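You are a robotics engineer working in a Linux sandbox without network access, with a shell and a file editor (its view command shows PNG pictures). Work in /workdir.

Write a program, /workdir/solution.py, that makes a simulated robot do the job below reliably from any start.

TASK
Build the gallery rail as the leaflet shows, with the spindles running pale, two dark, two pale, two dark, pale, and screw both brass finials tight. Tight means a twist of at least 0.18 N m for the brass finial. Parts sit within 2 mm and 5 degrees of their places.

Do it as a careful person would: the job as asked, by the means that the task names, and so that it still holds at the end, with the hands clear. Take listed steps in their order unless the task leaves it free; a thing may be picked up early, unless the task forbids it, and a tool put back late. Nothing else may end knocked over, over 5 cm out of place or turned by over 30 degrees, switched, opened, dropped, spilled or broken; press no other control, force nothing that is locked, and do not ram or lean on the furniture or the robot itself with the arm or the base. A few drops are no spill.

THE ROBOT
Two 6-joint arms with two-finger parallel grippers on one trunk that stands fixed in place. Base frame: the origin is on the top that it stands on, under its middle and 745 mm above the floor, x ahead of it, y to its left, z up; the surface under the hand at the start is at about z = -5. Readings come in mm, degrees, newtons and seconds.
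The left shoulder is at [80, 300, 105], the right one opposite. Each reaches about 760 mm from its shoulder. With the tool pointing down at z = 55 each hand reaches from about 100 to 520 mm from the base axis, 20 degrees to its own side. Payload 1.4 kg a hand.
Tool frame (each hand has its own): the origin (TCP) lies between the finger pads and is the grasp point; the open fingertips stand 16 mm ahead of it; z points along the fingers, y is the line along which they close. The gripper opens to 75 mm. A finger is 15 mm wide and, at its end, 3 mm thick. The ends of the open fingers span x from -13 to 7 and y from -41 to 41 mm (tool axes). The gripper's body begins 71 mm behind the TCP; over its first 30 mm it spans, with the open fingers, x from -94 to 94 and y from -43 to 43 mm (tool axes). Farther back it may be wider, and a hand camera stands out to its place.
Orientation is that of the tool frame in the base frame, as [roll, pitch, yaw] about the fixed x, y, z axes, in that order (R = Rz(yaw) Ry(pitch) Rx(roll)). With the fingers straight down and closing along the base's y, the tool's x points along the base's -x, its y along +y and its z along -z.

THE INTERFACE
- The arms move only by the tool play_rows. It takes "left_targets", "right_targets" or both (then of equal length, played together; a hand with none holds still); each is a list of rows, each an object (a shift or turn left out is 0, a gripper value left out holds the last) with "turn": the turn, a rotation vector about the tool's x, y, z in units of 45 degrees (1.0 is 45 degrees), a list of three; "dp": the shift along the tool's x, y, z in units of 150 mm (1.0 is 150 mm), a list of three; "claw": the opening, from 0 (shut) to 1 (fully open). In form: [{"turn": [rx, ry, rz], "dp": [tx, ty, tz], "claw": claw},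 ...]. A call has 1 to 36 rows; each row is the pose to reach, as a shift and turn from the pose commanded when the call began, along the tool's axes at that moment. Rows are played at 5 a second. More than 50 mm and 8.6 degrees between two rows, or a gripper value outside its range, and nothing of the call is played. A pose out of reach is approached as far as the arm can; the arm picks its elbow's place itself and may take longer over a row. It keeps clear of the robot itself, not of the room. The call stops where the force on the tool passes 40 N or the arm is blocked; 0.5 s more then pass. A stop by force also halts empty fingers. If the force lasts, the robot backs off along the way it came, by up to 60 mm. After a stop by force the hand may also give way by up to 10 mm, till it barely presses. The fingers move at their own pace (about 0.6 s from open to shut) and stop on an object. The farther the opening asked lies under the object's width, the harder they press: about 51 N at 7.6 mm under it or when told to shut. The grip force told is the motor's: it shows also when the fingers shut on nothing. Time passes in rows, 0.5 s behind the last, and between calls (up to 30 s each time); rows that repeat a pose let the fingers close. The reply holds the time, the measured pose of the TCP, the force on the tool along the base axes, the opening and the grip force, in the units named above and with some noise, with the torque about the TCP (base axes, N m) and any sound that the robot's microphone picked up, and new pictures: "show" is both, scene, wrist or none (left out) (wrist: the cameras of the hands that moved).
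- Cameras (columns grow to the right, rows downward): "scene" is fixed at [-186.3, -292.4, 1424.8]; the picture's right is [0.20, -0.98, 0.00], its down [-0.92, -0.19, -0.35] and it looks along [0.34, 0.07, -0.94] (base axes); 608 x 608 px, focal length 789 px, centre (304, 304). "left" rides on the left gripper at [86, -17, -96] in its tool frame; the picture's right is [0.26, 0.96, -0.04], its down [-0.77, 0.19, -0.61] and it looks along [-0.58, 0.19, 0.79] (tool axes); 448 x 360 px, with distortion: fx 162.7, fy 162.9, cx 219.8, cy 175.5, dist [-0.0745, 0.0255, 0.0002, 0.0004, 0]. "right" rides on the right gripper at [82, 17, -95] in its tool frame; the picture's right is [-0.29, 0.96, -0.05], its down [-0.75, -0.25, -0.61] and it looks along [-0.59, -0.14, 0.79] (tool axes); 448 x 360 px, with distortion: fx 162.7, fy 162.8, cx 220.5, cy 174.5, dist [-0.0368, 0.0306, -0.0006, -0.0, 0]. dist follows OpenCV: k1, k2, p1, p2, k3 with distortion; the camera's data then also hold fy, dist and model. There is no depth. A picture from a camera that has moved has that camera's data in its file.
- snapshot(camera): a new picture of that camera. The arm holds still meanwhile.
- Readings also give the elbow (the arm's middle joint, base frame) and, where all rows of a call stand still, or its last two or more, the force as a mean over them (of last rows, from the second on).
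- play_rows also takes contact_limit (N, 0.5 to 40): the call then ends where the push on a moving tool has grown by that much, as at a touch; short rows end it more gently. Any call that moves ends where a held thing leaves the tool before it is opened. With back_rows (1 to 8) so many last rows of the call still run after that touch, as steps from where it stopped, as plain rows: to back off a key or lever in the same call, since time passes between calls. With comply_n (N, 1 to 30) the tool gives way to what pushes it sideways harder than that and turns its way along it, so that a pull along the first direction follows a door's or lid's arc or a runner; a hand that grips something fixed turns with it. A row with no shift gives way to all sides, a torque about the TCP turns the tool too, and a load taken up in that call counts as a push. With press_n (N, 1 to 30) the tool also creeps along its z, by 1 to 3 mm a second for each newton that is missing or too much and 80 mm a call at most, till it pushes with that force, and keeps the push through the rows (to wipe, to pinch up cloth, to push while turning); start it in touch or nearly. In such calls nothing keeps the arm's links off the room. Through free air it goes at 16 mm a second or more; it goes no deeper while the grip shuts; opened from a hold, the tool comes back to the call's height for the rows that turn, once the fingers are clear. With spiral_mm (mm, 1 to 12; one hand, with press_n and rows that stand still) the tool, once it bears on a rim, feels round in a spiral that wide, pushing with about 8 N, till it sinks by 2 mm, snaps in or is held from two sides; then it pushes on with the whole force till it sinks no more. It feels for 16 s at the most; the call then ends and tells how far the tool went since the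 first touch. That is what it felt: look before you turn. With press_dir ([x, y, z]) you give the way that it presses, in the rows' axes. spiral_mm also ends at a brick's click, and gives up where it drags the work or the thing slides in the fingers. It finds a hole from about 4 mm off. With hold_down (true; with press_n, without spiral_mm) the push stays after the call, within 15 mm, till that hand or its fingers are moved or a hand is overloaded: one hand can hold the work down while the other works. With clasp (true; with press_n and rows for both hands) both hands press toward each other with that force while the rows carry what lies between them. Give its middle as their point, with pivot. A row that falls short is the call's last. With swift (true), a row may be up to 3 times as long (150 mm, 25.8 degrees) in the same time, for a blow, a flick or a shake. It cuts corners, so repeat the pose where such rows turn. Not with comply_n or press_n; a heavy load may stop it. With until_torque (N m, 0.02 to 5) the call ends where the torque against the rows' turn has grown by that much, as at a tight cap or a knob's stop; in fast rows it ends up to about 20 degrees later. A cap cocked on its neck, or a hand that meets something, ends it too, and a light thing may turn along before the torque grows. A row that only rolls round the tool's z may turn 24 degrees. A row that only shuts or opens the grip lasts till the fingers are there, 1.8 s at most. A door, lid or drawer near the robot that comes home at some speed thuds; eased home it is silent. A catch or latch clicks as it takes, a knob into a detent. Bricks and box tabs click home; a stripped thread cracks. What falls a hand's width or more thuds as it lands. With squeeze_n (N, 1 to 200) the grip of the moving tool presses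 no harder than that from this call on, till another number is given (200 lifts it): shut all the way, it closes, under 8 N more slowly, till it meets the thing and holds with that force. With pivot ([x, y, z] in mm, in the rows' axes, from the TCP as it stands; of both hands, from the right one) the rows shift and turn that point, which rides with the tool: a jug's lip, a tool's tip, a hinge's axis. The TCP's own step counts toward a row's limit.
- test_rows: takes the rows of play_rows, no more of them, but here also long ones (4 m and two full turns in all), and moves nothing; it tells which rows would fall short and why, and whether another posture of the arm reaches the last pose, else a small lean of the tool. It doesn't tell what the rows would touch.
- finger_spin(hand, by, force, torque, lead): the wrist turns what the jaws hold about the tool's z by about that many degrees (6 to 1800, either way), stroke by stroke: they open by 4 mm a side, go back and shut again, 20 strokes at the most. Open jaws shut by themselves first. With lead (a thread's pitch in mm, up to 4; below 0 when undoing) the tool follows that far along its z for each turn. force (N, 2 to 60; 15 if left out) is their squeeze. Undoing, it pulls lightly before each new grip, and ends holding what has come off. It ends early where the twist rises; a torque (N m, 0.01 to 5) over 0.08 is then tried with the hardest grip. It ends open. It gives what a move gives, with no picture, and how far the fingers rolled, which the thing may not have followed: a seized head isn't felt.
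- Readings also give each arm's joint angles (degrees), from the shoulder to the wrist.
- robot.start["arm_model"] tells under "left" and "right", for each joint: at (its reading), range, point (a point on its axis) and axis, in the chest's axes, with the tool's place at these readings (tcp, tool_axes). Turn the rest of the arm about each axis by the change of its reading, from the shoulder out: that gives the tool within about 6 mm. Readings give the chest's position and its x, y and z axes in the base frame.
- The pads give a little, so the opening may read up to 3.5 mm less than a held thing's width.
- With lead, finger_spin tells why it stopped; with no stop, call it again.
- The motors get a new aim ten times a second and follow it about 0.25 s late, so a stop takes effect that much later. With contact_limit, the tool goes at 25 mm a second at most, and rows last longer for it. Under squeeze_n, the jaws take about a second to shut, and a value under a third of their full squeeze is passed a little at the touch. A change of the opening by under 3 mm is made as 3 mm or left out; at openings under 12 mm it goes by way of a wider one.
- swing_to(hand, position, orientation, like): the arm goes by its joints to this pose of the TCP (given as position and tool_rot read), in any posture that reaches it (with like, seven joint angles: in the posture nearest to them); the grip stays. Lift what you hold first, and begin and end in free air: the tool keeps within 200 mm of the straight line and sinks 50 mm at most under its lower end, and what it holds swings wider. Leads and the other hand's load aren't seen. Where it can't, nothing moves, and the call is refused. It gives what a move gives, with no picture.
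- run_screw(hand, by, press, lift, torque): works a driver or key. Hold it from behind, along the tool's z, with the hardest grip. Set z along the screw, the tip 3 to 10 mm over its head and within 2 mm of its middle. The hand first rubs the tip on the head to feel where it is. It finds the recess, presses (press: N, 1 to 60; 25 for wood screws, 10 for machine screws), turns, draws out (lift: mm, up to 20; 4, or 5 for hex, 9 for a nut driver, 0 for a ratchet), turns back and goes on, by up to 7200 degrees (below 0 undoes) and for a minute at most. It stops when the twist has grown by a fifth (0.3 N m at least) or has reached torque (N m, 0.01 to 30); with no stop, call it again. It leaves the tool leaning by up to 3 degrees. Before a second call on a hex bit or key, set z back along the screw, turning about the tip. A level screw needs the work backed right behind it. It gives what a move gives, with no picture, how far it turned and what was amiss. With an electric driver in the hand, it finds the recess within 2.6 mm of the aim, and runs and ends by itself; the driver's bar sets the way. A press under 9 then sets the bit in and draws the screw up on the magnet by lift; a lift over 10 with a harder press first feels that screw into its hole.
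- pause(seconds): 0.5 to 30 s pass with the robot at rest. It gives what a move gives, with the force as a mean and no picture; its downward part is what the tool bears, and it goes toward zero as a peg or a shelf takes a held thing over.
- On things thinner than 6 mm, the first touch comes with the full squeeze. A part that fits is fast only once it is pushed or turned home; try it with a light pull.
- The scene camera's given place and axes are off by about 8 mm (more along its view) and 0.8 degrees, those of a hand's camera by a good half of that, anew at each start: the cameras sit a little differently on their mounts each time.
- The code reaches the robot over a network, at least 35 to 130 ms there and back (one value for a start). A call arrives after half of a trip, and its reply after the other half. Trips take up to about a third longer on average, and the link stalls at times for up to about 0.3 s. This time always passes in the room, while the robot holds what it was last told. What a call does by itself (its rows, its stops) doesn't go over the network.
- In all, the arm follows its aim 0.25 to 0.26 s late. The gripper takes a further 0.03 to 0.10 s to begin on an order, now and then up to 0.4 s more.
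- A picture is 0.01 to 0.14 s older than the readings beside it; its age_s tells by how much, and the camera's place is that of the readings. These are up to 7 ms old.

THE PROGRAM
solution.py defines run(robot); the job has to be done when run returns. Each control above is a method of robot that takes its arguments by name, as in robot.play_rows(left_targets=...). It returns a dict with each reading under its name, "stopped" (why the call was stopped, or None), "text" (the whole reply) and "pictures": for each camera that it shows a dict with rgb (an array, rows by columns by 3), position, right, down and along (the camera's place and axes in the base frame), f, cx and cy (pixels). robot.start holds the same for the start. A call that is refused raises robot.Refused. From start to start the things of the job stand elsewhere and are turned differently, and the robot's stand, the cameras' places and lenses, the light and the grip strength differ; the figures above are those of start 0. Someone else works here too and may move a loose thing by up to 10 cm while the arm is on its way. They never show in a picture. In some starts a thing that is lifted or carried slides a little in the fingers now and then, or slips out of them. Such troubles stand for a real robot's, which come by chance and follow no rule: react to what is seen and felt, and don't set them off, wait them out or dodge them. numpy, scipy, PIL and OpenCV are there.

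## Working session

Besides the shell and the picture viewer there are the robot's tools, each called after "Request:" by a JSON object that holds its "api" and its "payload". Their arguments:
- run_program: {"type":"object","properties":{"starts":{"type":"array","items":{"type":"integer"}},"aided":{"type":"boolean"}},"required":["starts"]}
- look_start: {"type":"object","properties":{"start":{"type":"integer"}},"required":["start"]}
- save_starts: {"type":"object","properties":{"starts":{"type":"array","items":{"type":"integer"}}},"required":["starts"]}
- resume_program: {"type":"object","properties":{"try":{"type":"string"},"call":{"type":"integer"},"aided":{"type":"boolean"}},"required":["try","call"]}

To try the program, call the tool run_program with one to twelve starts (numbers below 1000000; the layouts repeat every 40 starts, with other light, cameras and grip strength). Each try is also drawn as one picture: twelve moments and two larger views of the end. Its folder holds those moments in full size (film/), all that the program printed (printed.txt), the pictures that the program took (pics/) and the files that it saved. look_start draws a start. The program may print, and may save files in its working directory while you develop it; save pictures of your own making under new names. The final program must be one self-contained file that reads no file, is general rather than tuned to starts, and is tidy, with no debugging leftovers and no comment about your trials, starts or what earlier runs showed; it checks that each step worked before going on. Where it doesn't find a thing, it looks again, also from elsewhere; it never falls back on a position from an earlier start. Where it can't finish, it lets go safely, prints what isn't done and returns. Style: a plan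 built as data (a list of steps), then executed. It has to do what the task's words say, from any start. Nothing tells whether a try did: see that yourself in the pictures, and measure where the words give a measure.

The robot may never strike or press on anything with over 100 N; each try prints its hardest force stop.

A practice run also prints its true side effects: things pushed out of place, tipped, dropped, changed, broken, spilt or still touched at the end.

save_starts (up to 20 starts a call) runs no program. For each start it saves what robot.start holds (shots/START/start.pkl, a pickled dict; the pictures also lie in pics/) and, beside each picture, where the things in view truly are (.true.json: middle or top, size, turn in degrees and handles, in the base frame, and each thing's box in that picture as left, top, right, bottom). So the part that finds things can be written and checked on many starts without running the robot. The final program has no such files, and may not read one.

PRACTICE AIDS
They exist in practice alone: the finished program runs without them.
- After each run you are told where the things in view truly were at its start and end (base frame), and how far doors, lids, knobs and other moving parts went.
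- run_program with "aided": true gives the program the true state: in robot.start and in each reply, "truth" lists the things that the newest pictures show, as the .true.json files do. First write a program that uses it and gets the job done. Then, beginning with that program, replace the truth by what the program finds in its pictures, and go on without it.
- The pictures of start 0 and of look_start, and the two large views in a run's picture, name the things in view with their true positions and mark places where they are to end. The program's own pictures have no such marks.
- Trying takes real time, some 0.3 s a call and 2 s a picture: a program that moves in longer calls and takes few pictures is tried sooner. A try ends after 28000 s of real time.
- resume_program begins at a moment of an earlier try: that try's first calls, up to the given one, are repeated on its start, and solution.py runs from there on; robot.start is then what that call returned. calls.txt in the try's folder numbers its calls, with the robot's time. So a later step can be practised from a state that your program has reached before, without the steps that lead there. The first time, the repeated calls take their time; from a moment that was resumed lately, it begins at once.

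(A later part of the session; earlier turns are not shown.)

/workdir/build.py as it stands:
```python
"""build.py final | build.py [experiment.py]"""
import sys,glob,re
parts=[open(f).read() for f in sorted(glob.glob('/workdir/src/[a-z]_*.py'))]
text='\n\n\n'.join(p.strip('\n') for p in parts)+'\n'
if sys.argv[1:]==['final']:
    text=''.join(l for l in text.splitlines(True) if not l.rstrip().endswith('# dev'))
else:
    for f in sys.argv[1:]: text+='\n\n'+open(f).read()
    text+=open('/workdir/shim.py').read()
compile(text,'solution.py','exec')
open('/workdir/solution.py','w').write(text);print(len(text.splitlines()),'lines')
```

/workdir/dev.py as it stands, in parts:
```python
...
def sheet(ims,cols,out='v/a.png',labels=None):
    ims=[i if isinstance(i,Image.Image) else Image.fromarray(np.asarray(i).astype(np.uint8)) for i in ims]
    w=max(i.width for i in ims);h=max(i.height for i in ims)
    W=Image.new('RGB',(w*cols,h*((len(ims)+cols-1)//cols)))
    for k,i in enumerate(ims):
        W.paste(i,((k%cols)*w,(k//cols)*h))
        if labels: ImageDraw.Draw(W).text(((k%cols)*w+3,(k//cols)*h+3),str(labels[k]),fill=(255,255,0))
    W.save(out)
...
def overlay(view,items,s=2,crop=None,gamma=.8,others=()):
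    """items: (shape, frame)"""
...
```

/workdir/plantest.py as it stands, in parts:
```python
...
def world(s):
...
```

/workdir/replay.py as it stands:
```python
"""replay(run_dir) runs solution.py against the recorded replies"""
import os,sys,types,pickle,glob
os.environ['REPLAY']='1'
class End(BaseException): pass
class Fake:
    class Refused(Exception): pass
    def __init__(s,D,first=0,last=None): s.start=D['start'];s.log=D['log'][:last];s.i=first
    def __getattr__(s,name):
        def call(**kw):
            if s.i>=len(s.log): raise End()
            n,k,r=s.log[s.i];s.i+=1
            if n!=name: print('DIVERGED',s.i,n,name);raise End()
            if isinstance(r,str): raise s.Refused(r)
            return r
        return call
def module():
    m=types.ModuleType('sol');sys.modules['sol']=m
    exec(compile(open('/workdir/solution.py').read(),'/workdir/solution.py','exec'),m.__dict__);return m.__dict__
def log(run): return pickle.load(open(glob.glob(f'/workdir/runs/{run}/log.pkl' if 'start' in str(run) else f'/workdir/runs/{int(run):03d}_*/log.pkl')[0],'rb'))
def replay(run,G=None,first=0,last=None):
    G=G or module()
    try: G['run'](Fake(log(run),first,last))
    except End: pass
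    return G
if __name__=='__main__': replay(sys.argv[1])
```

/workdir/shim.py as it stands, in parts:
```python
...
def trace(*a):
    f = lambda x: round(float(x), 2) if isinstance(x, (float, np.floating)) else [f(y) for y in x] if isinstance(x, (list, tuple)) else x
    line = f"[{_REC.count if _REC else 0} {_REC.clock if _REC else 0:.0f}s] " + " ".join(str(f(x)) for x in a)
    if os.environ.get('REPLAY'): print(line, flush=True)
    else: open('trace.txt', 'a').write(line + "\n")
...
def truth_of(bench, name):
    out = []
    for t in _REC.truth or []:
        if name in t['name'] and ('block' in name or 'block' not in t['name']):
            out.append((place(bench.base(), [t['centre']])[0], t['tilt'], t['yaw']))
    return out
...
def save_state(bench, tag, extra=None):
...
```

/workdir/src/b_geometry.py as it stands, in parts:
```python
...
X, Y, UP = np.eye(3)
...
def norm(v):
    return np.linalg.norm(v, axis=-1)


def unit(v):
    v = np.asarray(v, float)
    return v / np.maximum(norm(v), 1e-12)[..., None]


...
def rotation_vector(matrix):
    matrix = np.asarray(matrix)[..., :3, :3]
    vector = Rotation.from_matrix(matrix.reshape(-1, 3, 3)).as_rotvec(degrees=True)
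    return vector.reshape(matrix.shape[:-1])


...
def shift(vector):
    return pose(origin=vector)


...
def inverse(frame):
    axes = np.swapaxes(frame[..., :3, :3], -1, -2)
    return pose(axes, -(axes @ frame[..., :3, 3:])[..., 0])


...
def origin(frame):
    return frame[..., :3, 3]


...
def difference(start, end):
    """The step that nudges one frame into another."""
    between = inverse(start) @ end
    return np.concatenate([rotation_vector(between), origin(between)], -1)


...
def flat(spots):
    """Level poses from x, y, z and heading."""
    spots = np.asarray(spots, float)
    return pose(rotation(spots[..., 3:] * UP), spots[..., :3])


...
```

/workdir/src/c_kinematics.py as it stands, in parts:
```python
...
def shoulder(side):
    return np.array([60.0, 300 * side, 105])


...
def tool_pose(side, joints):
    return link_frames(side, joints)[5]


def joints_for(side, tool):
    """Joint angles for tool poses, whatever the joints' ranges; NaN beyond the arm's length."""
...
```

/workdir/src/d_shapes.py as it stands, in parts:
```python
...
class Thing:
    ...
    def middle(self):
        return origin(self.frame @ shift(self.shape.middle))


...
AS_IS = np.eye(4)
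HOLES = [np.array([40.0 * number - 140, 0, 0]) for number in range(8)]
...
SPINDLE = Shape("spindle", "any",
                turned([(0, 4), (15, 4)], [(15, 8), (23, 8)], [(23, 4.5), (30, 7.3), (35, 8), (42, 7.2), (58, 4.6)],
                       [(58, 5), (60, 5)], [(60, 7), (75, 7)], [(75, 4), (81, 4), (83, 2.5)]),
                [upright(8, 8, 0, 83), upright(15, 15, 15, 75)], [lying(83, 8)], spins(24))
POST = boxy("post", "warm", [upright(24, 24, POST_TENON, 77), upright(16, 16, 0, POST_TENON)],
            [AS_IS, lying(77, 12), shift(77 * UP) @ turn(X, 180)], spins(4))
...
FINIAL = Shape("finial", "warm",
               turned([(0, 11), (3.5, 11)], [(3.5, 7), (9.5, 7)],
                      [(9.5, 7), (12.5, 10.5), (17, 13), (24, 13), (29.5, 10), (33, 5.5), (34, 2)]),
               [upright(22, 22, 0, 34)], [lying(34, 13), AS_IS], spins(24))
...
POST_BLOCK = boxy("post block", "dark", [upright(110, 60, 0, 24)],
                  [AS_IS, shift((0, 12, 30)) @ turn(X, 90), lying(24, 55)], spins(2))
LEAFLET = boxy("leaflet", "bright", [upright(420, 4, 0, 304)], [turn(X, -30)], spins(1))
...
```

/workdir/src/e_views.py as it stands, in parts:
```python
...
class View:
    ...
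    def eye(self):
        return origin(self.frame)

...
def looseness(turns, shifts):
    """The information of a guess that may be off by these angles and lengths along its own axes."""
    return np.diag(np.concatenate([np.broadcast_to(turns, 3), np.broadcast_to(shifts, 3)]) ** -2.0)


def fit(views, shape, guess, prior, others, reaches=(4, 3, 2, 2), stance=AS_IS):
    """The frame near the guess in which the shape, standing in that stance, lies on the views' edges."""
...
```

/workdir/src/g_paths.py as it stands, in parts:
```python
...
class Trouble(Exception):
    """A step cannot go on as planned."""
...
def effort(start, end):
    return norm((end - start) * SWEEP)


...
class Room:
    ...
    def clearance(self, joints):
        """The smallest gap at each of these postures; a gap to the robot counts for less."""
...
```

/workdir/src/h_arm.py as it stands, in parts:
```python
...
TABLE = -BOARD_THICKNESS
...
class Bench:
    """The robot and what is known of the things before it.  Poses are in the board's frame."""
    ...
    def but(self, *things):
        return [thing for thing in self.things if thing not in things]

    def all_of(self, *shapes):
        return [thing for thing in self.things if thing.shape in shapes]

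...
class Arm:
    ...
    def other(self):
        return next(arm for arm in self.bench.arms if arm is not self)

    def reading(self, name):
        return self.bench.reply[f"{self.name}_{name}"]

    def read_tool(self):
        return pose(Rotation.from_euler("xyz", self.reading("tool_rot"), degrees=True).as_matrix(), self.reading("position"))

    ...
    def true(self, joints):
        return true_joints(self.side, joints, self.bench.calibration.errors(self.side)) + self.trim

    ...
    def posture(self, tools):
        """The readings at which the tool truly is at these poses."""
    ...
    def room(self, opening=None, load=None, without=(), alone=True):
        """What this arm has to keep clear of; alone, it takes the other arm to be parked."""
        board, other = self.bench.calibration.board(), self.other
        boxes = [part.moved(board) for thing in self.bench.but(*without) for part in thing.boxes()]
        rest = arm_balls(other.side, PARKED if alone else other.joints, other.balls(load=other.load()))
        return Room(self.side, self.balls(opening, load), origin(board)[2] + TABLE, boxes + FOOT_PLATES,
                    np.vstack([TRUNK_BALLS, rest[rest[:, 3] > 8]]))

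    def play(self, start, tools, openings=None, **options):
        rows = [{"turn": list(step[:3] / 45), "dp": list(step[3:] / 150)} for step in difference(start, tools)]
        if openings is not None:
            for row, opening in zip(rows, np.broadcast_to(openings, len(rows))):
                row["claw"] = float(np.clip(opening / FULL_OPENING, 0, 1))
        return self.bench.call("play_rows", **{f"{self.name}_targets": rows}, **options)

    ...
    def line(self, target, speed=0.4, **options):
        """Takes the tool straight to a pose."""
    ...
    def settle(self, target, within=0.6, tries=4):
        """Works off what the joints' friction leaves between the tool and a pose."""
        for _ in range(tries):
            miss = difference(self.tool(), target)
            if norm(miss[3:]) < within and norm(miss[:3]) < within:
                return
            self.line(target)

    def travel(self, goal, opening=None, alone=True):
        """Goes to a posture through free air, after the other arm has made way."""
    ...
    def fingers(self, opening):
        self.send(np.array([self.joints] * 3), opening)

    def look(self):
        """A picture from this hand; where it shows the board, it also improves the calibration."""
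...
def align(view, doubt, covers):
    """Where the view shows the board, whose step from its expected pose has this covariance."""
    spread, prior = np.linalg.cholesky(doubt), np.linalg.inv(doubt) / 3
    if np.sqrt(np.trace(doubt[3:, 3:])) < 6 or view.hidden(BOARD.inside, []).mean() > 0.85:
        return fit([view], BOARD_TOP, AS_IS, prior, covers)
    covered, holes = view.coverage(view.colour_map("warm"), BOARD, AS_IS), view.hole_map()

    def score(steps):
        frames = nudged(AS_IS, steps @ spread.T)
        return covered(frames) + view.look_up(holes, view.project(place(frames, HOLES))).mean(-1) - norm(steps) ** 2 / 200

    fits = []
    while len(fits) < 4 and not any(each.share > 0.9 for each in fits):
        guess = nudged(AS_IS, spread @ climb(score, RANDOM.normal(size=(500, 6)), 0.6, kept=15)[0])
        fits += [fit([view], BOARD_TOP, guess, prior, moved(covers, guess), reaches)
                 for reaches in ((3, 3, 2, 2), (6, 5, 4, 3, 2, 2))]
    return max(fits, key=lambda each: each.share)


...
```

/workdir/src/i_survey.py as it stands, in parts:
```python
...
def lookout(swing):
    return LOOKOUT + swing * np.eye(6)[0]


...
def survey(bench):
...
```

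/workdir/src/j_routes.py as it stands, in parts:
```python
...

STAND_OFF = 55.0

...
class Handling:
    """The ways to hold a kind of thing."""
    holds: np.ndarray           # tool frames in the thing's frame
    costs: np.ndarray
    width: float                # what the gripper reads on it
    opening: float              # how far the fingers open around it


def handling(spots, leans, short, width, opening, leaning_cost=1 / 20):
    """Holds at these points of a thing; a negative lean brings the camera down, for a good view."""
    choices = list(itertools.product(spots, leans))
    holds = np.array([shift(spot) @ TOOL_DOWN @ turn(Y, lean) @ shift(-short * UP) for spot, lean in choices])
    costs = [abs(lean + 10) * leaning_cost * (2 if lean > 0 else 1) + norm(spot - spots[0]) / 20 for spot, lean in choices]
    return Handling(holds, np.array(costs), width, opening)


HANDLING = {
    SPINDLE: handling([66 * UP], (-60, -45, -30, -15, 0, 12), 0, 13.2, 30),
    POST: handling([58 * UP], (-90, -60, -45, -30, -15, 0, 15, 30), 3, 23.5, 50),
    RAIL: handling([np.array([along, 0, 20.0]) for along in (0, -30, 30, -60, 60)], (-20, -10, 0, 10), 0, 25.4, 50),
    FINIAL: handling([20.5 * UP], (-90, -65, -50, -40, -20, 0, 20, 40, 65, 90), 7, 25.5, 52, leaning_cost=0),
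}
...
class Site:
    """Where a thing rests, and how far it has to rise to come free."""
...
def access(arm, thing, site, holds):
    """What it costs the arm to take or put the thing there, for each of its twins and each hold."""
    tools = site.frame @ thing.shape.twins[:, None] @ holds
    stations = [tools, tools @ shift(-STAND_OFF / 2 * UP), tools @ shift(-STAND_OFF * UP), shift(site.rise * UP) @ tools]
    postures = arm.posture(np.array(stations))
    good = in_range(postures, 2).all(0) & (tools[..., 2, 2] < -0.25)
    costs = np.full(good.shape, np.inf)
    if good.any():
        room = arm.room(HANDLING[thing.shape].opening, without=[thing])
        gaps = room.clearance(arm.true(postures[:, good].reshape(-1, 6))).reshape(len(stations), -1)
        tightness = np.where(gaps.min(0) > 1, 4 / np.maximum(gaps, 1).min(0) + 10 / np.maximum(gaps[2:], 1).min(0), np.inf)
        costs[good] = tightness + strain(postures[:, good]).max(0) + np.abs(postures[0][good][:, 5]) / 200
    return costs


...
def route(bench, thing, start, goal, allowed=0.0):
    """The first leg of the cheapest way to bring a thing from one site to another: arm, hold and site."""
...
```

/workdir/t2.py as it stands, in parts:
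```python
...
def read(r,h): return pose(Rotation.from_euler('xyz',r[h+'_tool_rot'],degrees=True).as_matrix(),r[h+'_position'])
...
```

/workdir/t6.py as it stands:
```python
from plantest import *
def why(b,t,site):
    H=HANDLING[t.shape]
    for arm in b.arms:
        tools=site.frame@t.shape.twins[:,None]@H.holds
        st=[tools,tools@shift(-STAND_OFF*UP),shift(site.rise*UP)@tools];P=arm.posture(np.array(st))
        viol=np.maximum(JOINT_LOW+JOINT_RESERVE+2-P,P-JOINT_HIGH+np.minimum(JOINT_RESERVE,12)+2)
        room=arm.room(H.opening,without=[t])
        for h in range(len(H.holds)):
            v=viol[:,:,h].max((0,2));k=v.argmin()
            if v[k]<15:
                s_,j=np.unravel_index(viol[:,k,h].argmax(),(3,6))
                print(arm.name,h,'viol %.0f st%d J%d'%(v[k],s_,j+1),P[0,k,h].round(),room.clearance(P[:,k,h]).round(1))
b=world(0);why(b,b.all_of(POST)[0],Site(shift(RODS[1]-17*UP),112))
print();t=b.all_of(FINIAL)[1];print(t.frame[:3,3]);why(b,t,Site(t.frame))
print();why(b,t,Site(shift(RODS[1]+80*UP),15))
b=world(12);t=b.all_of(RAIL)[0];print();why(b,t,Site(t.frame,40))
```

```bash
cd /workdir && sed -i '/^b=world(0)/,$d' t6.py && cat >> t6.py <<'E'
if __name__=='__main__':
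  b=world(0)
  print([(t.shape.name,t.frame[:3,3].round()) for t in b.things if t.shape in (POST,FINIAL,POST_BLOCK,LEAFLET)])
  for t in b.all_of(POST): why(b,t,Site(t.frame));print()
E
python t6.py
```

```text
[('post', array([ 209., -118.,  -28.])), ('post', array([295., 186., -28.])), ('finial', array([456., -28., -15.])), ('finial', array([331., 197., -15.])), ('post block', array([351.,  39., -28.])), ('leaflet', array([-92., 199., -28.]))]
left 0 viol -25 st2 J3 [ 72.  73.  51. -34.  46.  -0.] [-54. -54. -29.]
right 2 viol -3 st0 J3 [-68. -65. 158.  50.  62. -32.] [-48.6 -39.9 -59.7]
right 3 viol -10 st0 J3 [-53. -49. 151.  51.  77. -24.] [-62.6 -31.3 -53.4]
right 4 viol -13 st1 J4 [-45. -32. 142.  55.  85. -18.] [-45.1 -20.1 -28.4]
right 5 viol -8 st1 J4 [-41. -16. 134.  62.  90. -15.] [-22.5  -5.7 -13.5]
right 6 viol -4 st1 J4 [-11. -25. 144.  65. 104. -75.] [14.4 25.  16.4]
right 7 viol -3 st1 J4 [  2. -15. 145.  65. 116. -59.] [16.2 24.2 16.2]

right 0 viol 8 st1 J4 [-36.  29. 146. -85.  51.  -0.] [-54. -54. -29.]
right 1 viol -29 st1 J3 [-31.  12. 127. -14.  61. -19.] [-7.5 29.3 -2.1]
right 2 viol -48 st1 J3 [-28.  16. 111.  13.  69. -23.] [ 8.7 70.4 32.2]
right 3 viol -38 st1 J4 [-25.  24.  93.  36.  76. -25.] [23.6 81.6 69. ]
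right 4 viol -14 st1 J4 [-22.  37.  70.  59.  84. -25.] [24.4 97.2 69.1]
right 5 viol 2 st1 J4 [ -17.   38.   70.   72.   90. -110.] [ 33. 100.  70.]
right 6 viol -8 st0 J6 [ -12.   34.   80.   62.  105. -105.] [32.3 90.9 70.1]
right 7 viol -12 st0 J6 [  -7.   33.   88.   54.  120. -101.] [32.6 64.3 71. ]
```

```bash
cd /workdir && python - <<'E'
def sub(f,a,b,n=1):
    s=open(f).read(); assert s.count(a)>=1,(f,a); open(f,'w').write(s.replace(a,b,n))
f='src/j_routes.py'
sub(f,'''    opening: float              # how far the fingers open around it
''','')
sub(f,'STAND_OFF = 55.0','STAND_OFF, FINGER_PLAY = 55.0, 11.0')
sub(f,'def handling(spots, leans, short, width, opening, leaning_cost=1 / 20):','def handling(spots, leans, short, width, leaning_cost=1 / 20):')
sub(f,'np.array(costs), width, opening)','np.array(costs), width)')
sub(f,'13.2, 30)','13.2)');sub(f,'23.5, 50)','23.5)');sub(f,'25.4, 50)','25.4)');sub(f,'25.5, 52,','25.5,')
sub(f,'room = arm.room(HANDLING[thing.shape].opening, without=[thing])','room = arm.room(HANDLING[thing.shape].width + FINGER_PLAY, without=[thing])')
sub('t6.py','H.opening','H.width+11')
E
cat > src/k_skills.py <<'E'

# ----------------------------------------------------------------------------- taking and putting

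IN_HAND = looseness((1.0, 4, 2), (3, 1.5, 2))


def best_tool(arm, thing, site, hold):
    """The tool pose that suits the arm best among those for this hold."""
    costs = access(arm, thing, site, hold[None])[:, 0]
    if not np.isfinite(costs.min()):
        raise Trouble(f"the {arm.name} hand cannot get at the {thing.shape.name}")
    tools = site.frame @ thing.shape.twins @ hold
    return tools[(costs + effort(arm.joints, arm.posture(tools)) / 600).argmin()]


def widest_opening(arm, thing, tool):
    """How far the fingers may open around the thing without touching its neighbours."""
    width = HANDLING[thing.shape].width
    postures = arm.true(arm.posture(tool @ shift(np.linspace(0, -STAND_OFF, 5)[:, None] * UP)))
    openings = width + np.array([24, 19, 15, FINGER_PLAY])
    gaps = [min(arm.room(opening, without=[thing]).clearance(postures).min(), 6) for opening in openings]
    return openings[np.argmax(gaps + openings / 5)]


def sight_resting(view, bench, thing):
    """The fit of a resting thing near where it is thought to be."""
    prior = looseness((0.5, 0.5, 3), (4, 4, 1.5))
    level = flat([*thing.middle()[:2], TABLE, 0])
    result = fit([view], thing.shape, level, prior, bench.but(thing), (6, 4, 3, 2, 2), inverse(level) @ thing.frame)
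    result.frame = result.frame @ inverse(level) @ thing.frame
    return result


def sight_held(arm, view, reaches=(5, 4, 3, 2, 2)):
    """Refines how the held thing sits in the fingers."""
    tool = arm.tool(view.joints)
    result = fit([view], arm.held.shape, tool, IN_HAND, [], reaches, arm.grip)
    trace("in hand", result.matched, result.share, difference(tool, result.frame))  # dev
    if result.share > 0.5:
        arm.grip = inverse(tool) @ result.frame @ arm.grip
    return result.share > 0.5


def take(arm, thing, site, hold):
    bench, width = arm.bench, HANDLING[thing.shape].width
    tool = best_tool(arm, thing, site, hold)
    opening, relative = widest_opening(arm, thing, tool), inverse(thing.frame) @ tool
    arm.travel(arm.posture(tool @ shift(-STAND_OFF * UP)), opening)
    for distance in (22, 0):
        result = sight_resting(arm.look(), bench, thing)
        trace("sight", thing.shape.name, result.matched, result.share, origin(result.frame) - origin(thing.frame))  # dev
        if result.share > 0.5:
            thing.frame = result.frame
        tool = thing.frame @ relative
        if arm.line(tool @ shift(-distance * UP), 0.25, contact_limit=10):
            raise Trouble(f"the hand met something on its way to the {thing.shape.name}")
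    arm.settle(tool, 1.0, 2)
    arm.fingers(0)
    trace("gripped", arm.opening, difference(tool, arm.tool()))  # dev
    arm.held, arm.grip = thing, inverse(arm.tool()) @ thing.frame
    arm.grip[1, 3] -= origin(arm.grip @ shift(origin(relative)))[1]
    bench.things.remove(thing)
    arm.line(shift(site.rise * UP) @ arm.tool(), 0.25)
    sight_held(arm, arm.look())


def hover(arm, site):
    """Carries the held thing over the site; gives the pose that it is to have there."""
    thing = arm.held
    goal = best_tool(arm, thing, site, inverse(arm.grip)) @ arm.grip
    arm.travel(arm.posture(shift(site.rise * UP) @ goal @ inverse(arm.grip)))
    return goal


def aim(arm, frame, within=0.6, tries=3):
    """Brings the held thing to a pose, by eye."""
    for _ in range(tries):
        sight_held(arm, arm.look(), (3, 3, 2, 2))
        miss = difference(arm.tool() @ arm.grip, frame)
        trace("aim", miss)  # dev
        if norm(miss[3:5]) < within and abs(miss[5]) < 1.5:
            return
        arm.line(frame @ inverse(arm.grip), 0.25)
        arm.settle(frame @ inverse(arm.grip), within)


def let_go(arm):
    thing = arm.held
    thing.frame = arm.tool() @ arm.grip
    arm.fingers(HANDLING[thing.shape].width + FINGER_PLAY)
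    arm.held = arm.grip = None
    arm.line(arm.tool() @ shift(-STAND_OFF * UP), 0.3)
    arm.bench.things.append(thing)
E
cat > exp/x1.py <<'E'
def brief(reply):
    return {k: v for k, v in reply.items() if k not in ('pictures', 'text', 'truth') and not any(w in k for w in ('elbow', 'chest', 'joint', 'position', 'tool_rot', 'grasp', 'clock'))
            and not k.startswith(brief.other)}
def tru(bench, name, near):
    t = min(truth_of(bench, name), key=lambda t: norm(t[0] - near), default=None)
    return t
def press(arm, force, spiral=None, rows=8):
    brief.other = arm.other.name
    down = arm.tool()[:3, :3].T @ -UP
    kw = dict(spiral_mm=spiral) if spiral else {}
    t0 = arm.bench.reply['clock']
    r = arm.play(AS_IS, np.array([AS_IS] * rows), press_n=force, press_dir=list(down), **kw)
    trace('press', r['clock'] - t0, brief(r))
def run(robot):
    bench = Bench(robot)
    survey(bench)
    save_state(bench, 'survey')
    for k in (7, 6, 1, 0):
        thing = max([t for t in bench.all_of(SPINDLE) if not t.label], key=lambda t: t.frame[0, 3])
        start, site = Site(thing.frame, 27), Site(shift(HOLES[k] - 15 * UP), 27)
        arm, hold, _ = route(bench, thing, start, site)
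        take(arm, thing, start, hold)
        trace('truth', tru(bench, 'spindle', origin(arm.tool() @ arm.grip)), origin(arm.tool() @ arm.grip @ shift(41.5 * UP)))
        goal = hover(arm, site)
        aim(arm, shift(19 * UP) @ goal)
        trace('truth', tru(bench, 'spindle', origin(goal)), origin(arm.tool() @ arm.grip @ shift(41.5 * UP)))
        press(arm, 10, 4)
        trace('after', difference(goal, arm.tool() @ arm.grip))
        sight_held(arm, arm.look())
        trace('after look', difference(goal, arm.tool() @ arm.grip), tru(bench, 'spindle', origin(goal)))
        let_go(arm); thing.label = 'in'
        arm.look()
        trace('released', tru(bench, 'spindle', origin(goal)))
        save_state(bench, 'spindle')
E
python build.py exp/x1.py
```

```text
1546 lines
```

Request:
{"api": "run_program", "payload": {"starts": [9], "aided": true}}

```text
start 9: the program ran to its end; ended at 212 s after 106 calls; force stops 0; side effects: gallery spindle is still touched; picture: runs/011_start9/film.png
truly, at the start (base frame, mm): ash spindle middle [418.0, 261.0, 45.0], turned -145.0 degrees; walnut spindle middle [331.0, 249.0, 45.0], turned -55.0 degrees; walnut spindle middle [288.0, 244.0, 45.0], turned -119.0 degrees; ash spindle middle [368.0, 305.0, 45.0], turned 48.0 degrees; ash spindle middle [281.0, 293.0, 45.0], turned 54.0 degrees; walnut spindle middle [412.0, 310.0, 45.0], turned -163.0 degrees; walnut spindle middle [325.0, 299.0, 45.0], turned -108.0 degrees; ash spindle middle [375.0, 255.0, 45.0], turned -154.0 degrees; gallery post middle [278.0, -424.0, 33.0], turned -60.0 degrees; gallery post middle [432.0, -207.0, 33.0], turned -142.0 degrees; top rail middle [214.0, -57.0, 3.0], turned 88.0 degrees; brass finial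 middle [295.0, -523.0, 8.0], turned -8.0 degrees; brass finial middle [282.0, -363.0, 8.0], turned -25.0 degrees; spindle block middle [350.0, 277.0, 7.0], turned -83.0 degrees; post block middle [488.0, -451.0, 7.0], turned -35.0 degrees; gallery rail leaflet middle [605.0, 42.0, 127.0], turned -86.0 degrees
truly, at the end (base frame, mm): ash spindle middle [418.0, 261.0, 45.0], turned -145.0 degrees; walnut spindle middle [331.0, 251.0, 72.0], turned -55.0 degrees; walnut spindle middle [346.0, -263.0, 31.0], turned -151.0 degrees; ash spindle middle [368.0, 305.0, 45.0], turned 48.0 degrees; ash spindle middle [281.0, 294.0, 45.0], turned 54.0 degrees; walnut spindle middle [412.0, 310.0, 45.0], turned -163.0 degrees; walnut spindle middle [325.0, 299.0, 45.0], turned -109.0 degrees; ash spindle middle [375.0, 255.0, 45.0], turned -154.0 degrees; gallery post middle [278.0, -424.0, 33.0], turned -60.0 degrees; gallery post middle [432.0, -207.0, 33.0], turned -142.0 degrees; top rail middle [214.0, -57.0, 3.0], turned 88.0 degrees; brass finial middle [295.0, -523.0, 8.0], turned -8.0 degrees; brass finial middle [282.0, -363.0, 8.0], turned -25.0 degrees; spindle block middle [350.0, 277.0, 7.0], turned -83.0 degrees; gallery rail leaflet middle [605.0, 42.0, 127.0], turned -86.0 degrees; post block middle [488.0, -451.0, 7.0], turned -35.0 degrees
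CRASH Trouble('the left hand cannot get at the spindle')
```

```bash
cd /workdir && grep -v '   ?' runs/011_start9/trace.txt | sed -n '/calibration/,$p' | cut -c1-330
```

```text
[42 80s] calibration [329.89 -87.    21.49 -91.16] [ 1.34 -0.19 -0.3  -0.65  1.51 -5.35  0.06  0.01  0.23  0.11  0.4   0.36  4.31 -0.08  4.84] [-0.41 -0.44 -0.36 -0.14  1.09 -1.28  0.01  0.37 -0.52 -0.01  0.47  0.32  1.21  1.51  3.67]
[42 80s] sketch leaflet 9.85 [510.42  25.47  -6.51]
[42 80s] sketch post block 8.19 [ 482.39 -456.89   -6.51]
[42 80s] candidate rail 14.09 [213.6  -59.9   -6.51]
[44 89s] right board 96 0.99 [-0.58  0.95  0.25  3.33 -1.01 -2.98] 39.95
[46 93s] right board 116 0.94 [-0.71  0.94 -0.24 -1.6  -4.19 -0.62] 30.56
[46 93s] found rail [216.46 -50.42   0.68] 1.0
[46 93s] candidate spindle block 9.91 [358.3  276.92  -7.32]
[50 101s] right board 128 0.9 [ 0.05  1.17 -0.13 -2.1  -3.84  0.86] 22.07
[50 101s] found spindle block [354.56 274.18   2.86] 1.0
[50 101s] candidate post 13.38 [ 432.09 -213.73   -9.14]
[54 112s] right board 119 0.99 [-0.52 -0.38  0.08  6.42 -3.34 -5.1 ] 36.95
[54 112s] found post [ 429.06 -220.43   29.98] 1.0
[54 112s] candidate finial 9.25 [ 278.29 -366.74   -8.52]
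[56 121s] right board 21 0.15 [-0.27  0.06 -0.4   2.78 -0.85 -0.79] 10.78
[58 127s] found finial [ 273.57 -370.76    4.48] 0.0
[58 127s] candidate post 6.78 [ 270.23 -429.86   -8.52]
[62 138s] right board 23 1.0 [-0.54 -0.39  0.38  1.14 -5.1  -4.56] 11.29
[62 138s] found post [ 268.54 -430.22   29.98] 1.0
[62 138s] candidate finial 6.05 [ 288.5  -531.68   -8.52]
[66 148s] found finial [ 285.81 -530.33    4.48] 0.0
[66 148s] state survey
[66 148s] route spindle 5.01 left 1 direct
[69 154s] left board 31 1.0 [ 0.19  0.08  0.35 -2.45  3.89  1.46] 6.67
[69 154s] sight spindle 55 0.71 [-2.99  4.57  1.36]
[71 157s] left board 26 1.0 [ 0.13  0.19  0.54 -3.95  4.91  0.68] 11.15
[71 157s] sight spindle 62 0.63 [-0.28 -2.01  1.27]
[73 160s] gripped 12.0 [-0.24 -0.18  0.    1.54  0.6   0.71]
[75 161s] in hand 55 0.8 [-0.09 -4.3   0.74  1.44  0.22 -0.75]
[75 161s] truth [array([-339.52,   -6.82,   25.52]), 0, -55.0] [-333.93  -44.42   48.98]
[77 165s] left board 92 0.99 [-0.67 -0.1  -0.29  0.44 -4.03 -1.45] 11.83
[77 165s] in hand 68 0.94 [-0.17 -2.42  0.24  1.97 -0.31 -2.66]
[77 165s] aim [ -2.32  -1.75  -0.92   7.3    3.44 -13.62]
[83 170s] left board 81 0.96 [-0.1  -0.12  0.07 -1.36  0.74  0.06] 4.95
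[83 170s] in hand 62 0.89 [-0.07 -0.2  -0.25 -0.5   0.23  1.37]
[83 170s] aim [-0.24  0.25 -0.12 -1.52 -1.82  0.41]
[86 172s] left board 80 0.98 [-0.05 -0.11 -0.   -0.99  1.03  0.18] 3.48
[86 172s] in hand 61 0.88 [-0.22  0.1  -0.23 -0.53  0.15  1.54]
[86 172s] aim [ 0.08 -0.11  0.06 -0.43 -1.86  0.56]
[91 176s] truth [array([136.59,  -0.23,  50.43]), 7, 143.0] [139.8   -2.16  40.53]
[92 196s] press 19.9 {'stopped': None, 'left_contact_force': [0.4, -4.1, 8.2], 'left_mean force': [-0.33, -3.26, 7.15], 'left_torque': [-0.01, 0.06, 0.01], 'left_gripper_width': 12.0, 'the left tool went since the first touch': [-0.3, -1.8, -0.9]}
[92 196s] after [14.71  5.22 -2.74 -9.22 23.23  8.85]
[93 196s] left board 82 0.92 [ 0.37  0.59  0.35 -3.02  0.19 -1.81] 14.32
[93 196s] in hand 64 0.8 [-0.14 18.72 -0.16 -0.48  0.01 -4.92]
[93 196s] after look [-2.89  0.46 -2.83 -2.31  1.67 13.44] [array([139.32,   3.04,  43.01]), 14, 138.0]
[96 200s] left board 103 0.9 [ 0.33 -0.85 -0.13  3.25 -0.14  2.42] 15.92
[96 200s] released [array([173.08,  18.92,  10.3 ]), 91, -151.0]
[96 200s] state spindle
[96 200s] route spindle 4.56 left 2 direct
[98 203s] left board 36 0.97 [ 0.14  0.59  0.26 -4.78  3.38 -2.82] 14.74
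[98 203s] sight spindle 74 0.99 [-4.81  2.96  1.58]
[100 205s] sight spindle 81 0.88 [-0.59  0.27 -0.19]
[104 210s] gripped 12.5 [ 0.17 -0.05  0.03  0.18  0.43 -0.03]
[106 212s] left board 28 1.0 [ 0.26  0.48  0.3  -3.68  4.19 -2.3 ] 12.06
[106 212s] in hand 58 0.89 [ 0.62 -4.14 -0.65  1.75  0.25 -1.12]
[106 212s] truth [array([-345.42,   37.05,   24.3 ]), 0, -154.0] [-340.25    0.36   50.15]
[106 212s] Traceback (most recent call last):
  File "solution.py", line 1542, in run
    try: _run(_REC)
         ~~~~^^^^^^
  File "solution.py", line 1478, in run
    goal = hover(arm, site)
  File "solution.py", line 1429, in hover
    goal = best_tool(arm, thing, site, inverse(arm.grip)) @ arm.grip
           ~~~~~~~~~^^^^^^^^^^^^^^^^^^^^^^^^^^^^^^^^^^^^^
  File "solution.py", line 1370, in best_tool
    raise Trouble(f"the {arm.name} hand cannot get at the {thing.shape.name}")
<run_path>.Trouble: the left hand cannot get at the spindle

[106 212s] real 160 cpu 39
```

```bash
cd /workdir && cat > rv.py <<'E'
"""rv.py run first last [scale] [half]: replay, draw every fit of a loose thing between those calls"""
from dev import *
import replay,os,sys,io,contextlib
run,a,b=sys.argv[1],int(sys.argv[2]),int(sys.argv[3]);s=float(sys.argv[4]) if len(sys.argv)>4 else 3;half=int(sys.argv[5]) if len(sys.argv)>5 else 70
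G=replay.module();ft=G['fit'];ims=[];lab=[]
def fit(views,shape,guess,prior,others,reaches=(4,3,2,2),stance=np.eye(4)):
    r=ft(views,shape,guess,prior,others,reaches,stance);n=G['_REC'].count
    if a<=n<=b and shape is not G['BOARD_TOP']:
        F=r.frame@stance;c=G['place'](F,[shape.middle])[0]
        ims.append(overlay(views[0],[(shape,F),(G['BOARD_TOP'],np.eye(4))],s,(c,half),others=others));lab.append(f'{n} {shape.name} {r.matched} {r.share:.2f}')
    return r
G['fit']=fit
with contextlib.redirect_stdout(io.StringIO()): replay.replay(run,G,last=b)
sheet(ims[:12],min(4,len(ims)),labels=lab)
E
python rv.py 011_start9 69 93 3 70; python - <<'E'
import replay,numpy as np
np.set_printoptions(suppress=True,precision=2,linewidth=200)
D=replay.log('011_start9')
for i in range(76,92):
    n,k,r=D['log'][i]
    if n=='play_rows': 
        rows=k['left_targets'];print(i+1,len(rows),np.array(rows[-1]['turn'])*45,np.array(rows[-1]['dp'])*150,'->',r['left_position'],r['left_tool_rot'],r['left_contact_force'],np.delete(r['left_joint angles'],2))
E
```

```text
78 2 [ 1.1   2.83 -0.06] [ 5.39 -5.65 13.46] -> [331.4, -227.9, 92.6] [-172.7, 38.0, 113.3] [-4.5, 6.9, -1.6] [60.  55.6 35.7 51.5 78.6 -5.4]
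79 1 [-0.17  0.09 -0.2 ] [ 1.47 -1.1   0.75] -> [329.7, -229.3, 90.0] [-173.1, 38.0, 113.1] [4.0, -5.6, 2.1] [60.3 55.5 36.5 50.8 79.1 -5.3]
80 1 [ 0.1   0.07 -0.36] [ 0.36  0.7  -1.92] -> [329.1, -227.9, 86.9] [-172.8, 37.5, 113.2] [1.3, -1.9, 0.7] [60.3 55.5 37.  50.8 78.8 -5.3]
81 1 [-0.13 -0.42 -0.22] [-2.73  0.5  -3.44] -> [330.3, -226.6, 90.1] [-172.6, 37.7, 113.8] [4.4, -5.8, 1.8] [60.1 55.  37.2 50.9 78.9 -4.9]
82 1 [ 0.03 -0.16  0.23] [-1.35 -0.74 -0.28] -> [329.3, -227.2, 91.7] [-172.5, 37.8, 113.7] [-2.7, 5.2, -2.7] [60.2 54.9 37.1 51.  78.8 -4.9]
84 1 [-0.17  0.14  0.28] [ 0.52  1.61 -1.06] -> [330.1, -227.2, 93.2] [-172.6, 38.0, 113.6] [1.1, -2.1, -0.1] [60.1 54.8 37.  51.  78.8 -5. ]
85 1 [-0.14  0.33  0.17] [1.69 1.01 0.01] -> [330.5, -225.7, 92.5] [-173.1, 37.8, 112.9] [4.1, -7.0, 1.0] [60.1 54.8 37.1 51.2 78.9 -5.6]
87 1 [ 0.07 -0.04 -0.13] [ 0.92  1.08 -1.54] -> [329.5, -223.7, 90.7] [-173.2, 37.4, 112.8] [2.3, -3.5, 0.9] [60.1 54.2 38.5 50.8 78.9 -5.7]
88 1 [ 0.11 -0.45 -0.16] [-1.93  1.22 -1.63] -> [332.3, -224.3, 97.6] [-172.9, 38.5, 113.1] [3.6, -7.7, 1.9] [59.7 53.8 38.1 50.5 78.5 -5.7]
89 1 [-0.01  0.67 -0.06] [ 3.62 -0.57  3.04] -> [330.8, -222.9, 91.3] [-172.9, 37.8, 113.2] [0.2, -0.6, -0.4] [59.9 53.5 39.8 49.9 78.7 -5.6]
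90 1 [ 0.06 -0.01  0.11] [-1.76 -0.21 -0.82] -> [331.6, -223.4, 98.9] [-173.0, 38.1, 113.1] [-1.4, 2.9, -0.5] [59.8 54.  37.3 51.5 78.6 -5.7]
91 1 [ 0.09  0.28 -0.01] [ 3.53 -0.08  4.72] -> [329.0, -223.7, 88.1] [-172.8, 37.4, 113.0] [-3.6, 6.5, -3.3] [60.  54.  39.3 50.1 78.6 -5.7]
92 8 [0. 0. 0.] [0. 0. 0.] -> [334.6, -229.9, 79.4] [-172.0, 53.4, 111.0] [0.4, -4.1, 8.2] [58.6 39.9 75.  13.  73.6 -6.5]
```

View /workdir/v/a.png

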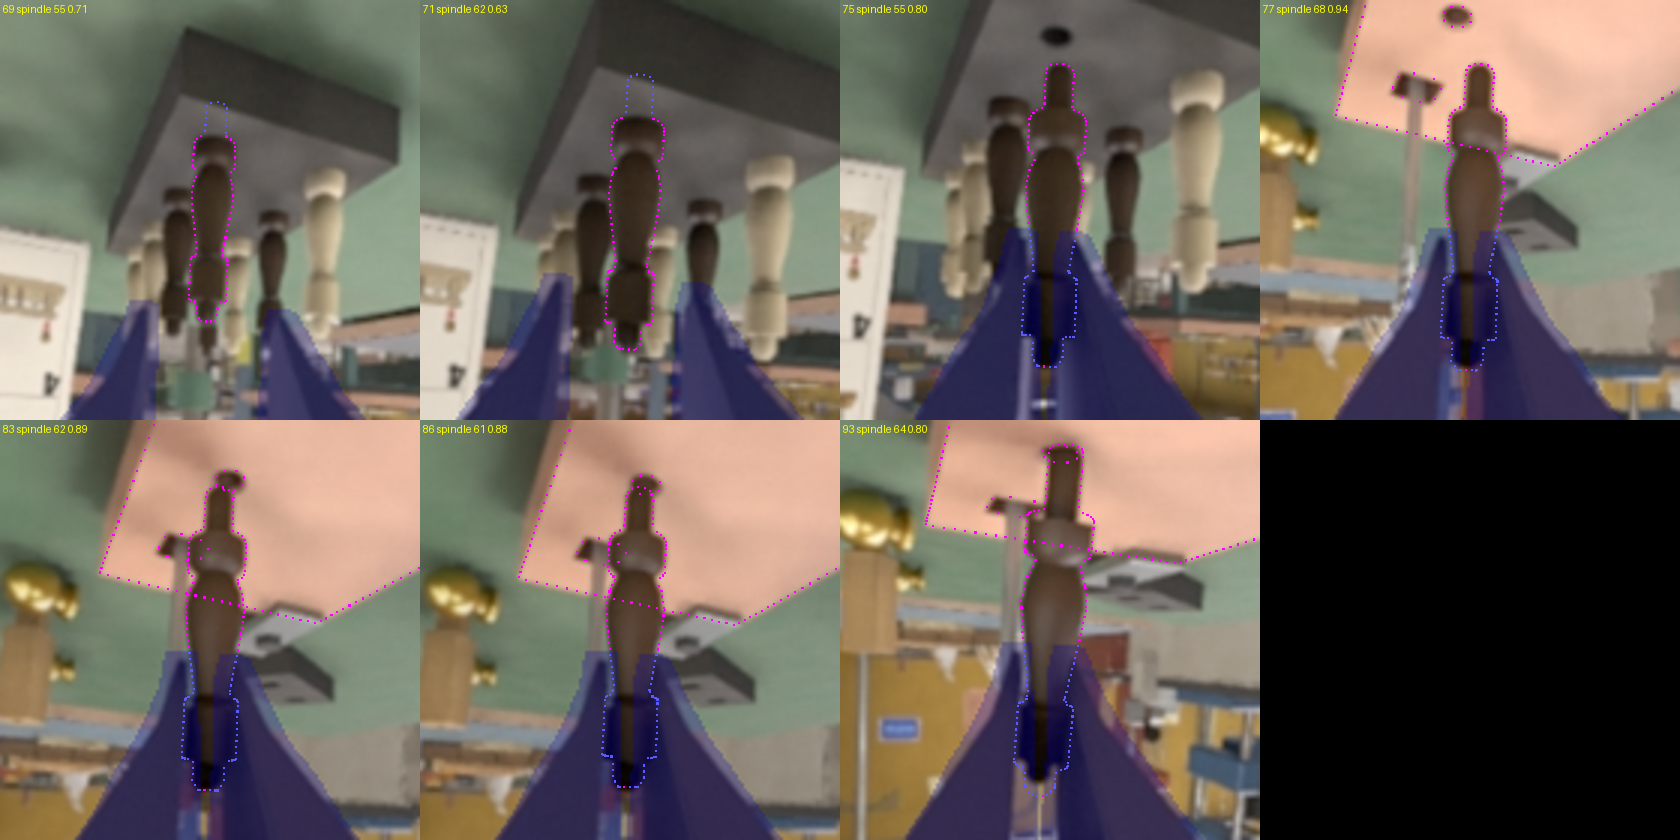

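```bash
cd /workdir && cat > exp/x2.py <<'E'
def run(robot):
    bench = Bench(robot); arm = bench.arms[0]
    aim = [arm.read_tool()]
    def go(tools, tag='', **kw):
        tools = np.array(tools)
        arm.play(aim[0], tools, **kw); aim[0] = tools[-1]
        e = origin(arm.read_tool()) - origin(aim[0])
        trace(tag, 'pos', origin(arm.read_tool()) - origin(T), 'err', e, 'rot', rotation_vector(arm.read_tool() @ inverse(aim[0])), 'F', arm.reading('contact_force'), 'dq', arm.joints - joints_for(1, aim[0]))
    def path(a, b):
        n = int(effort(a, b) / 22) + 2
        return tool_pose(1, np.linspace(a, b, n)[1:])
    q = arm.joints; T = aim[0]
    for goal in (lookout(0), lookout(-40), [-40, 50, 40, 52, 79, -5], [-40, 12, 100, 55, 90, 20]):
        goal = np.array(goal, float); T = tool_pose(1, goal)
        P = path(q, goal)
        for k in range(0, len(P), 36): go(P[k:k + 36], 'travel')
        q = goal
        if goal[1] < 0: continue
        for _ in range(3): go([T], 'hold')
        go([T] * 10, 'hold10')
        for z in (-1, -2, -3, -4, -3, -2, -1, 0, 0, 0): go([shift(z * UP) @ T], f'z{z}')
        out = unit([*(origin(T) - shoulder(1))[:2], 0]); side = np.cross(UP, out)
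        for z in (1, 2, 3, 2, 1, 0, 0): go([shift(z * side) @ T], f's{z}')
        for _ in range(3): go([shift(z * UP) @ T for z in (10, 15, 12, 9, 6, 3, 0)], 'runup')
        for _ in range(2): go([shift(z * UP) @ T for z in (8, 15, 15, 13, 11, 9, 7, 5, 4, 3, 2, 1, 0, 0, 0)], 'slow runup')
        for _ in range(3):
            w = np.array([1, .6, .8, 1, 1, 1.5]); amp = [1.2, 1.2, -1, -1, .75, .75, -.5, -.5, .3, .3, -.15, -.15, 0, 0]
            go([tool_pose(1, goal + a * w * (1, 1, -1, 1, 1, 1)) for a in amp], 'dither')
E
python build.py exp/x2.py
```

```text
1540 lines
```

Request:
{"api": "run_program", "payload": {"starts": [9], "aided": true}}

```text
start 9: the program ran to its end; ended at 103 s after 62 calls; force stops 0; side effects: none; picture: runs/012_start9/film.png
truly, at the start (base frame, mm): ash spindle middle [418.0, 261.0, 45.0], turned -145.0 degrees; walnut spindle middle [331.0, 249.0, 45.0], turned -55.0 degrees; walnut spindle middle [288.0, 244.0, 45.0], turned -119.0 degrees; ash spindle middle [368.0, 305.0, 45.0], turned 48.0 degrees; ash spindle middle [281.0, 293.0, 45.0], turned 54.0 degrees; walnut spindle middle [412.0, 310.0, 45.0], turned -163.0 degrees; walnut spindle middle [325.0, 299.0, 45.0], turned -108.0 degrees; ash spindle middle [375.0, 255.0, 45.0], turned -154.0 degrees; gallery post middle [278.0, -424.0, 33.0], turned -60.0 degrees; gallery post middle [432.0, -207.0, 33.0], turned -142.0 degrees; top rail middle [214.0, -57.0, 3.0], turned 88.0 degrees; brass finial middle [295.0, -523.0, 8.0], turned -8.0 degrees; brass finial middle [282.0, -363.0, 8.0], turned -25.0 degrees; spindle block middle [350.0, 277.0, 7.0], turned -83.0 degrees; post block middle [488.0, -451.0, 7.0], turned -35.0 degrees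; gallery rail leaflet middle [605.0, 42.0, 127.0], turned -86.0 degrees
truly, at the end (base frame, mm): ash spindle middle [418.0, 261.0, 45.0], turned -145.0 degrees; walnut spindle middle [331.0, 249.0, 45.0], turned -55.0 degrees; walnut spindle middle [288.0, 244.0, 45.0], turned -119.0 degrees; ash spindle middle [368.0, 305.0, 45.0], turned 48.0 degrees; ash spindle middle [281.0, 293.0, 45.0], turned 54.0 degrees; walnut spindle middle [412.0, 310.0, 45.0], turned -163.0 degrees; walnut spindle middle [325.0, 299.0, 45.0], turned -108.0 degrees; ash spindle middle [375.0, 255.0, 45.0], turned -154.0 degrees; gallery post middle [278.0, -424.0, 33.0], turned -60.0 degrees; gallery post middle [432.0, -207.0, 33.0], turned -142.0 degrees; top rail middle [214.0, -57.0, 3.0], turned 88.0 degrees; brass finial middle [295.0, -523.0, 8.0], turned -8.0 degrees; brass finial middle [282.0, -363.0, 8.0], turned -25.0 degrees; post block middle [488.0, -451.0, 7.0], turned -35.0 degrees; spindle block middle [350.0, 277.0, 7.0], turned -83.0 degrees; gallery rail leaflet middle [605.0, 42.0, 127.0], turned -86.0 degrees
```

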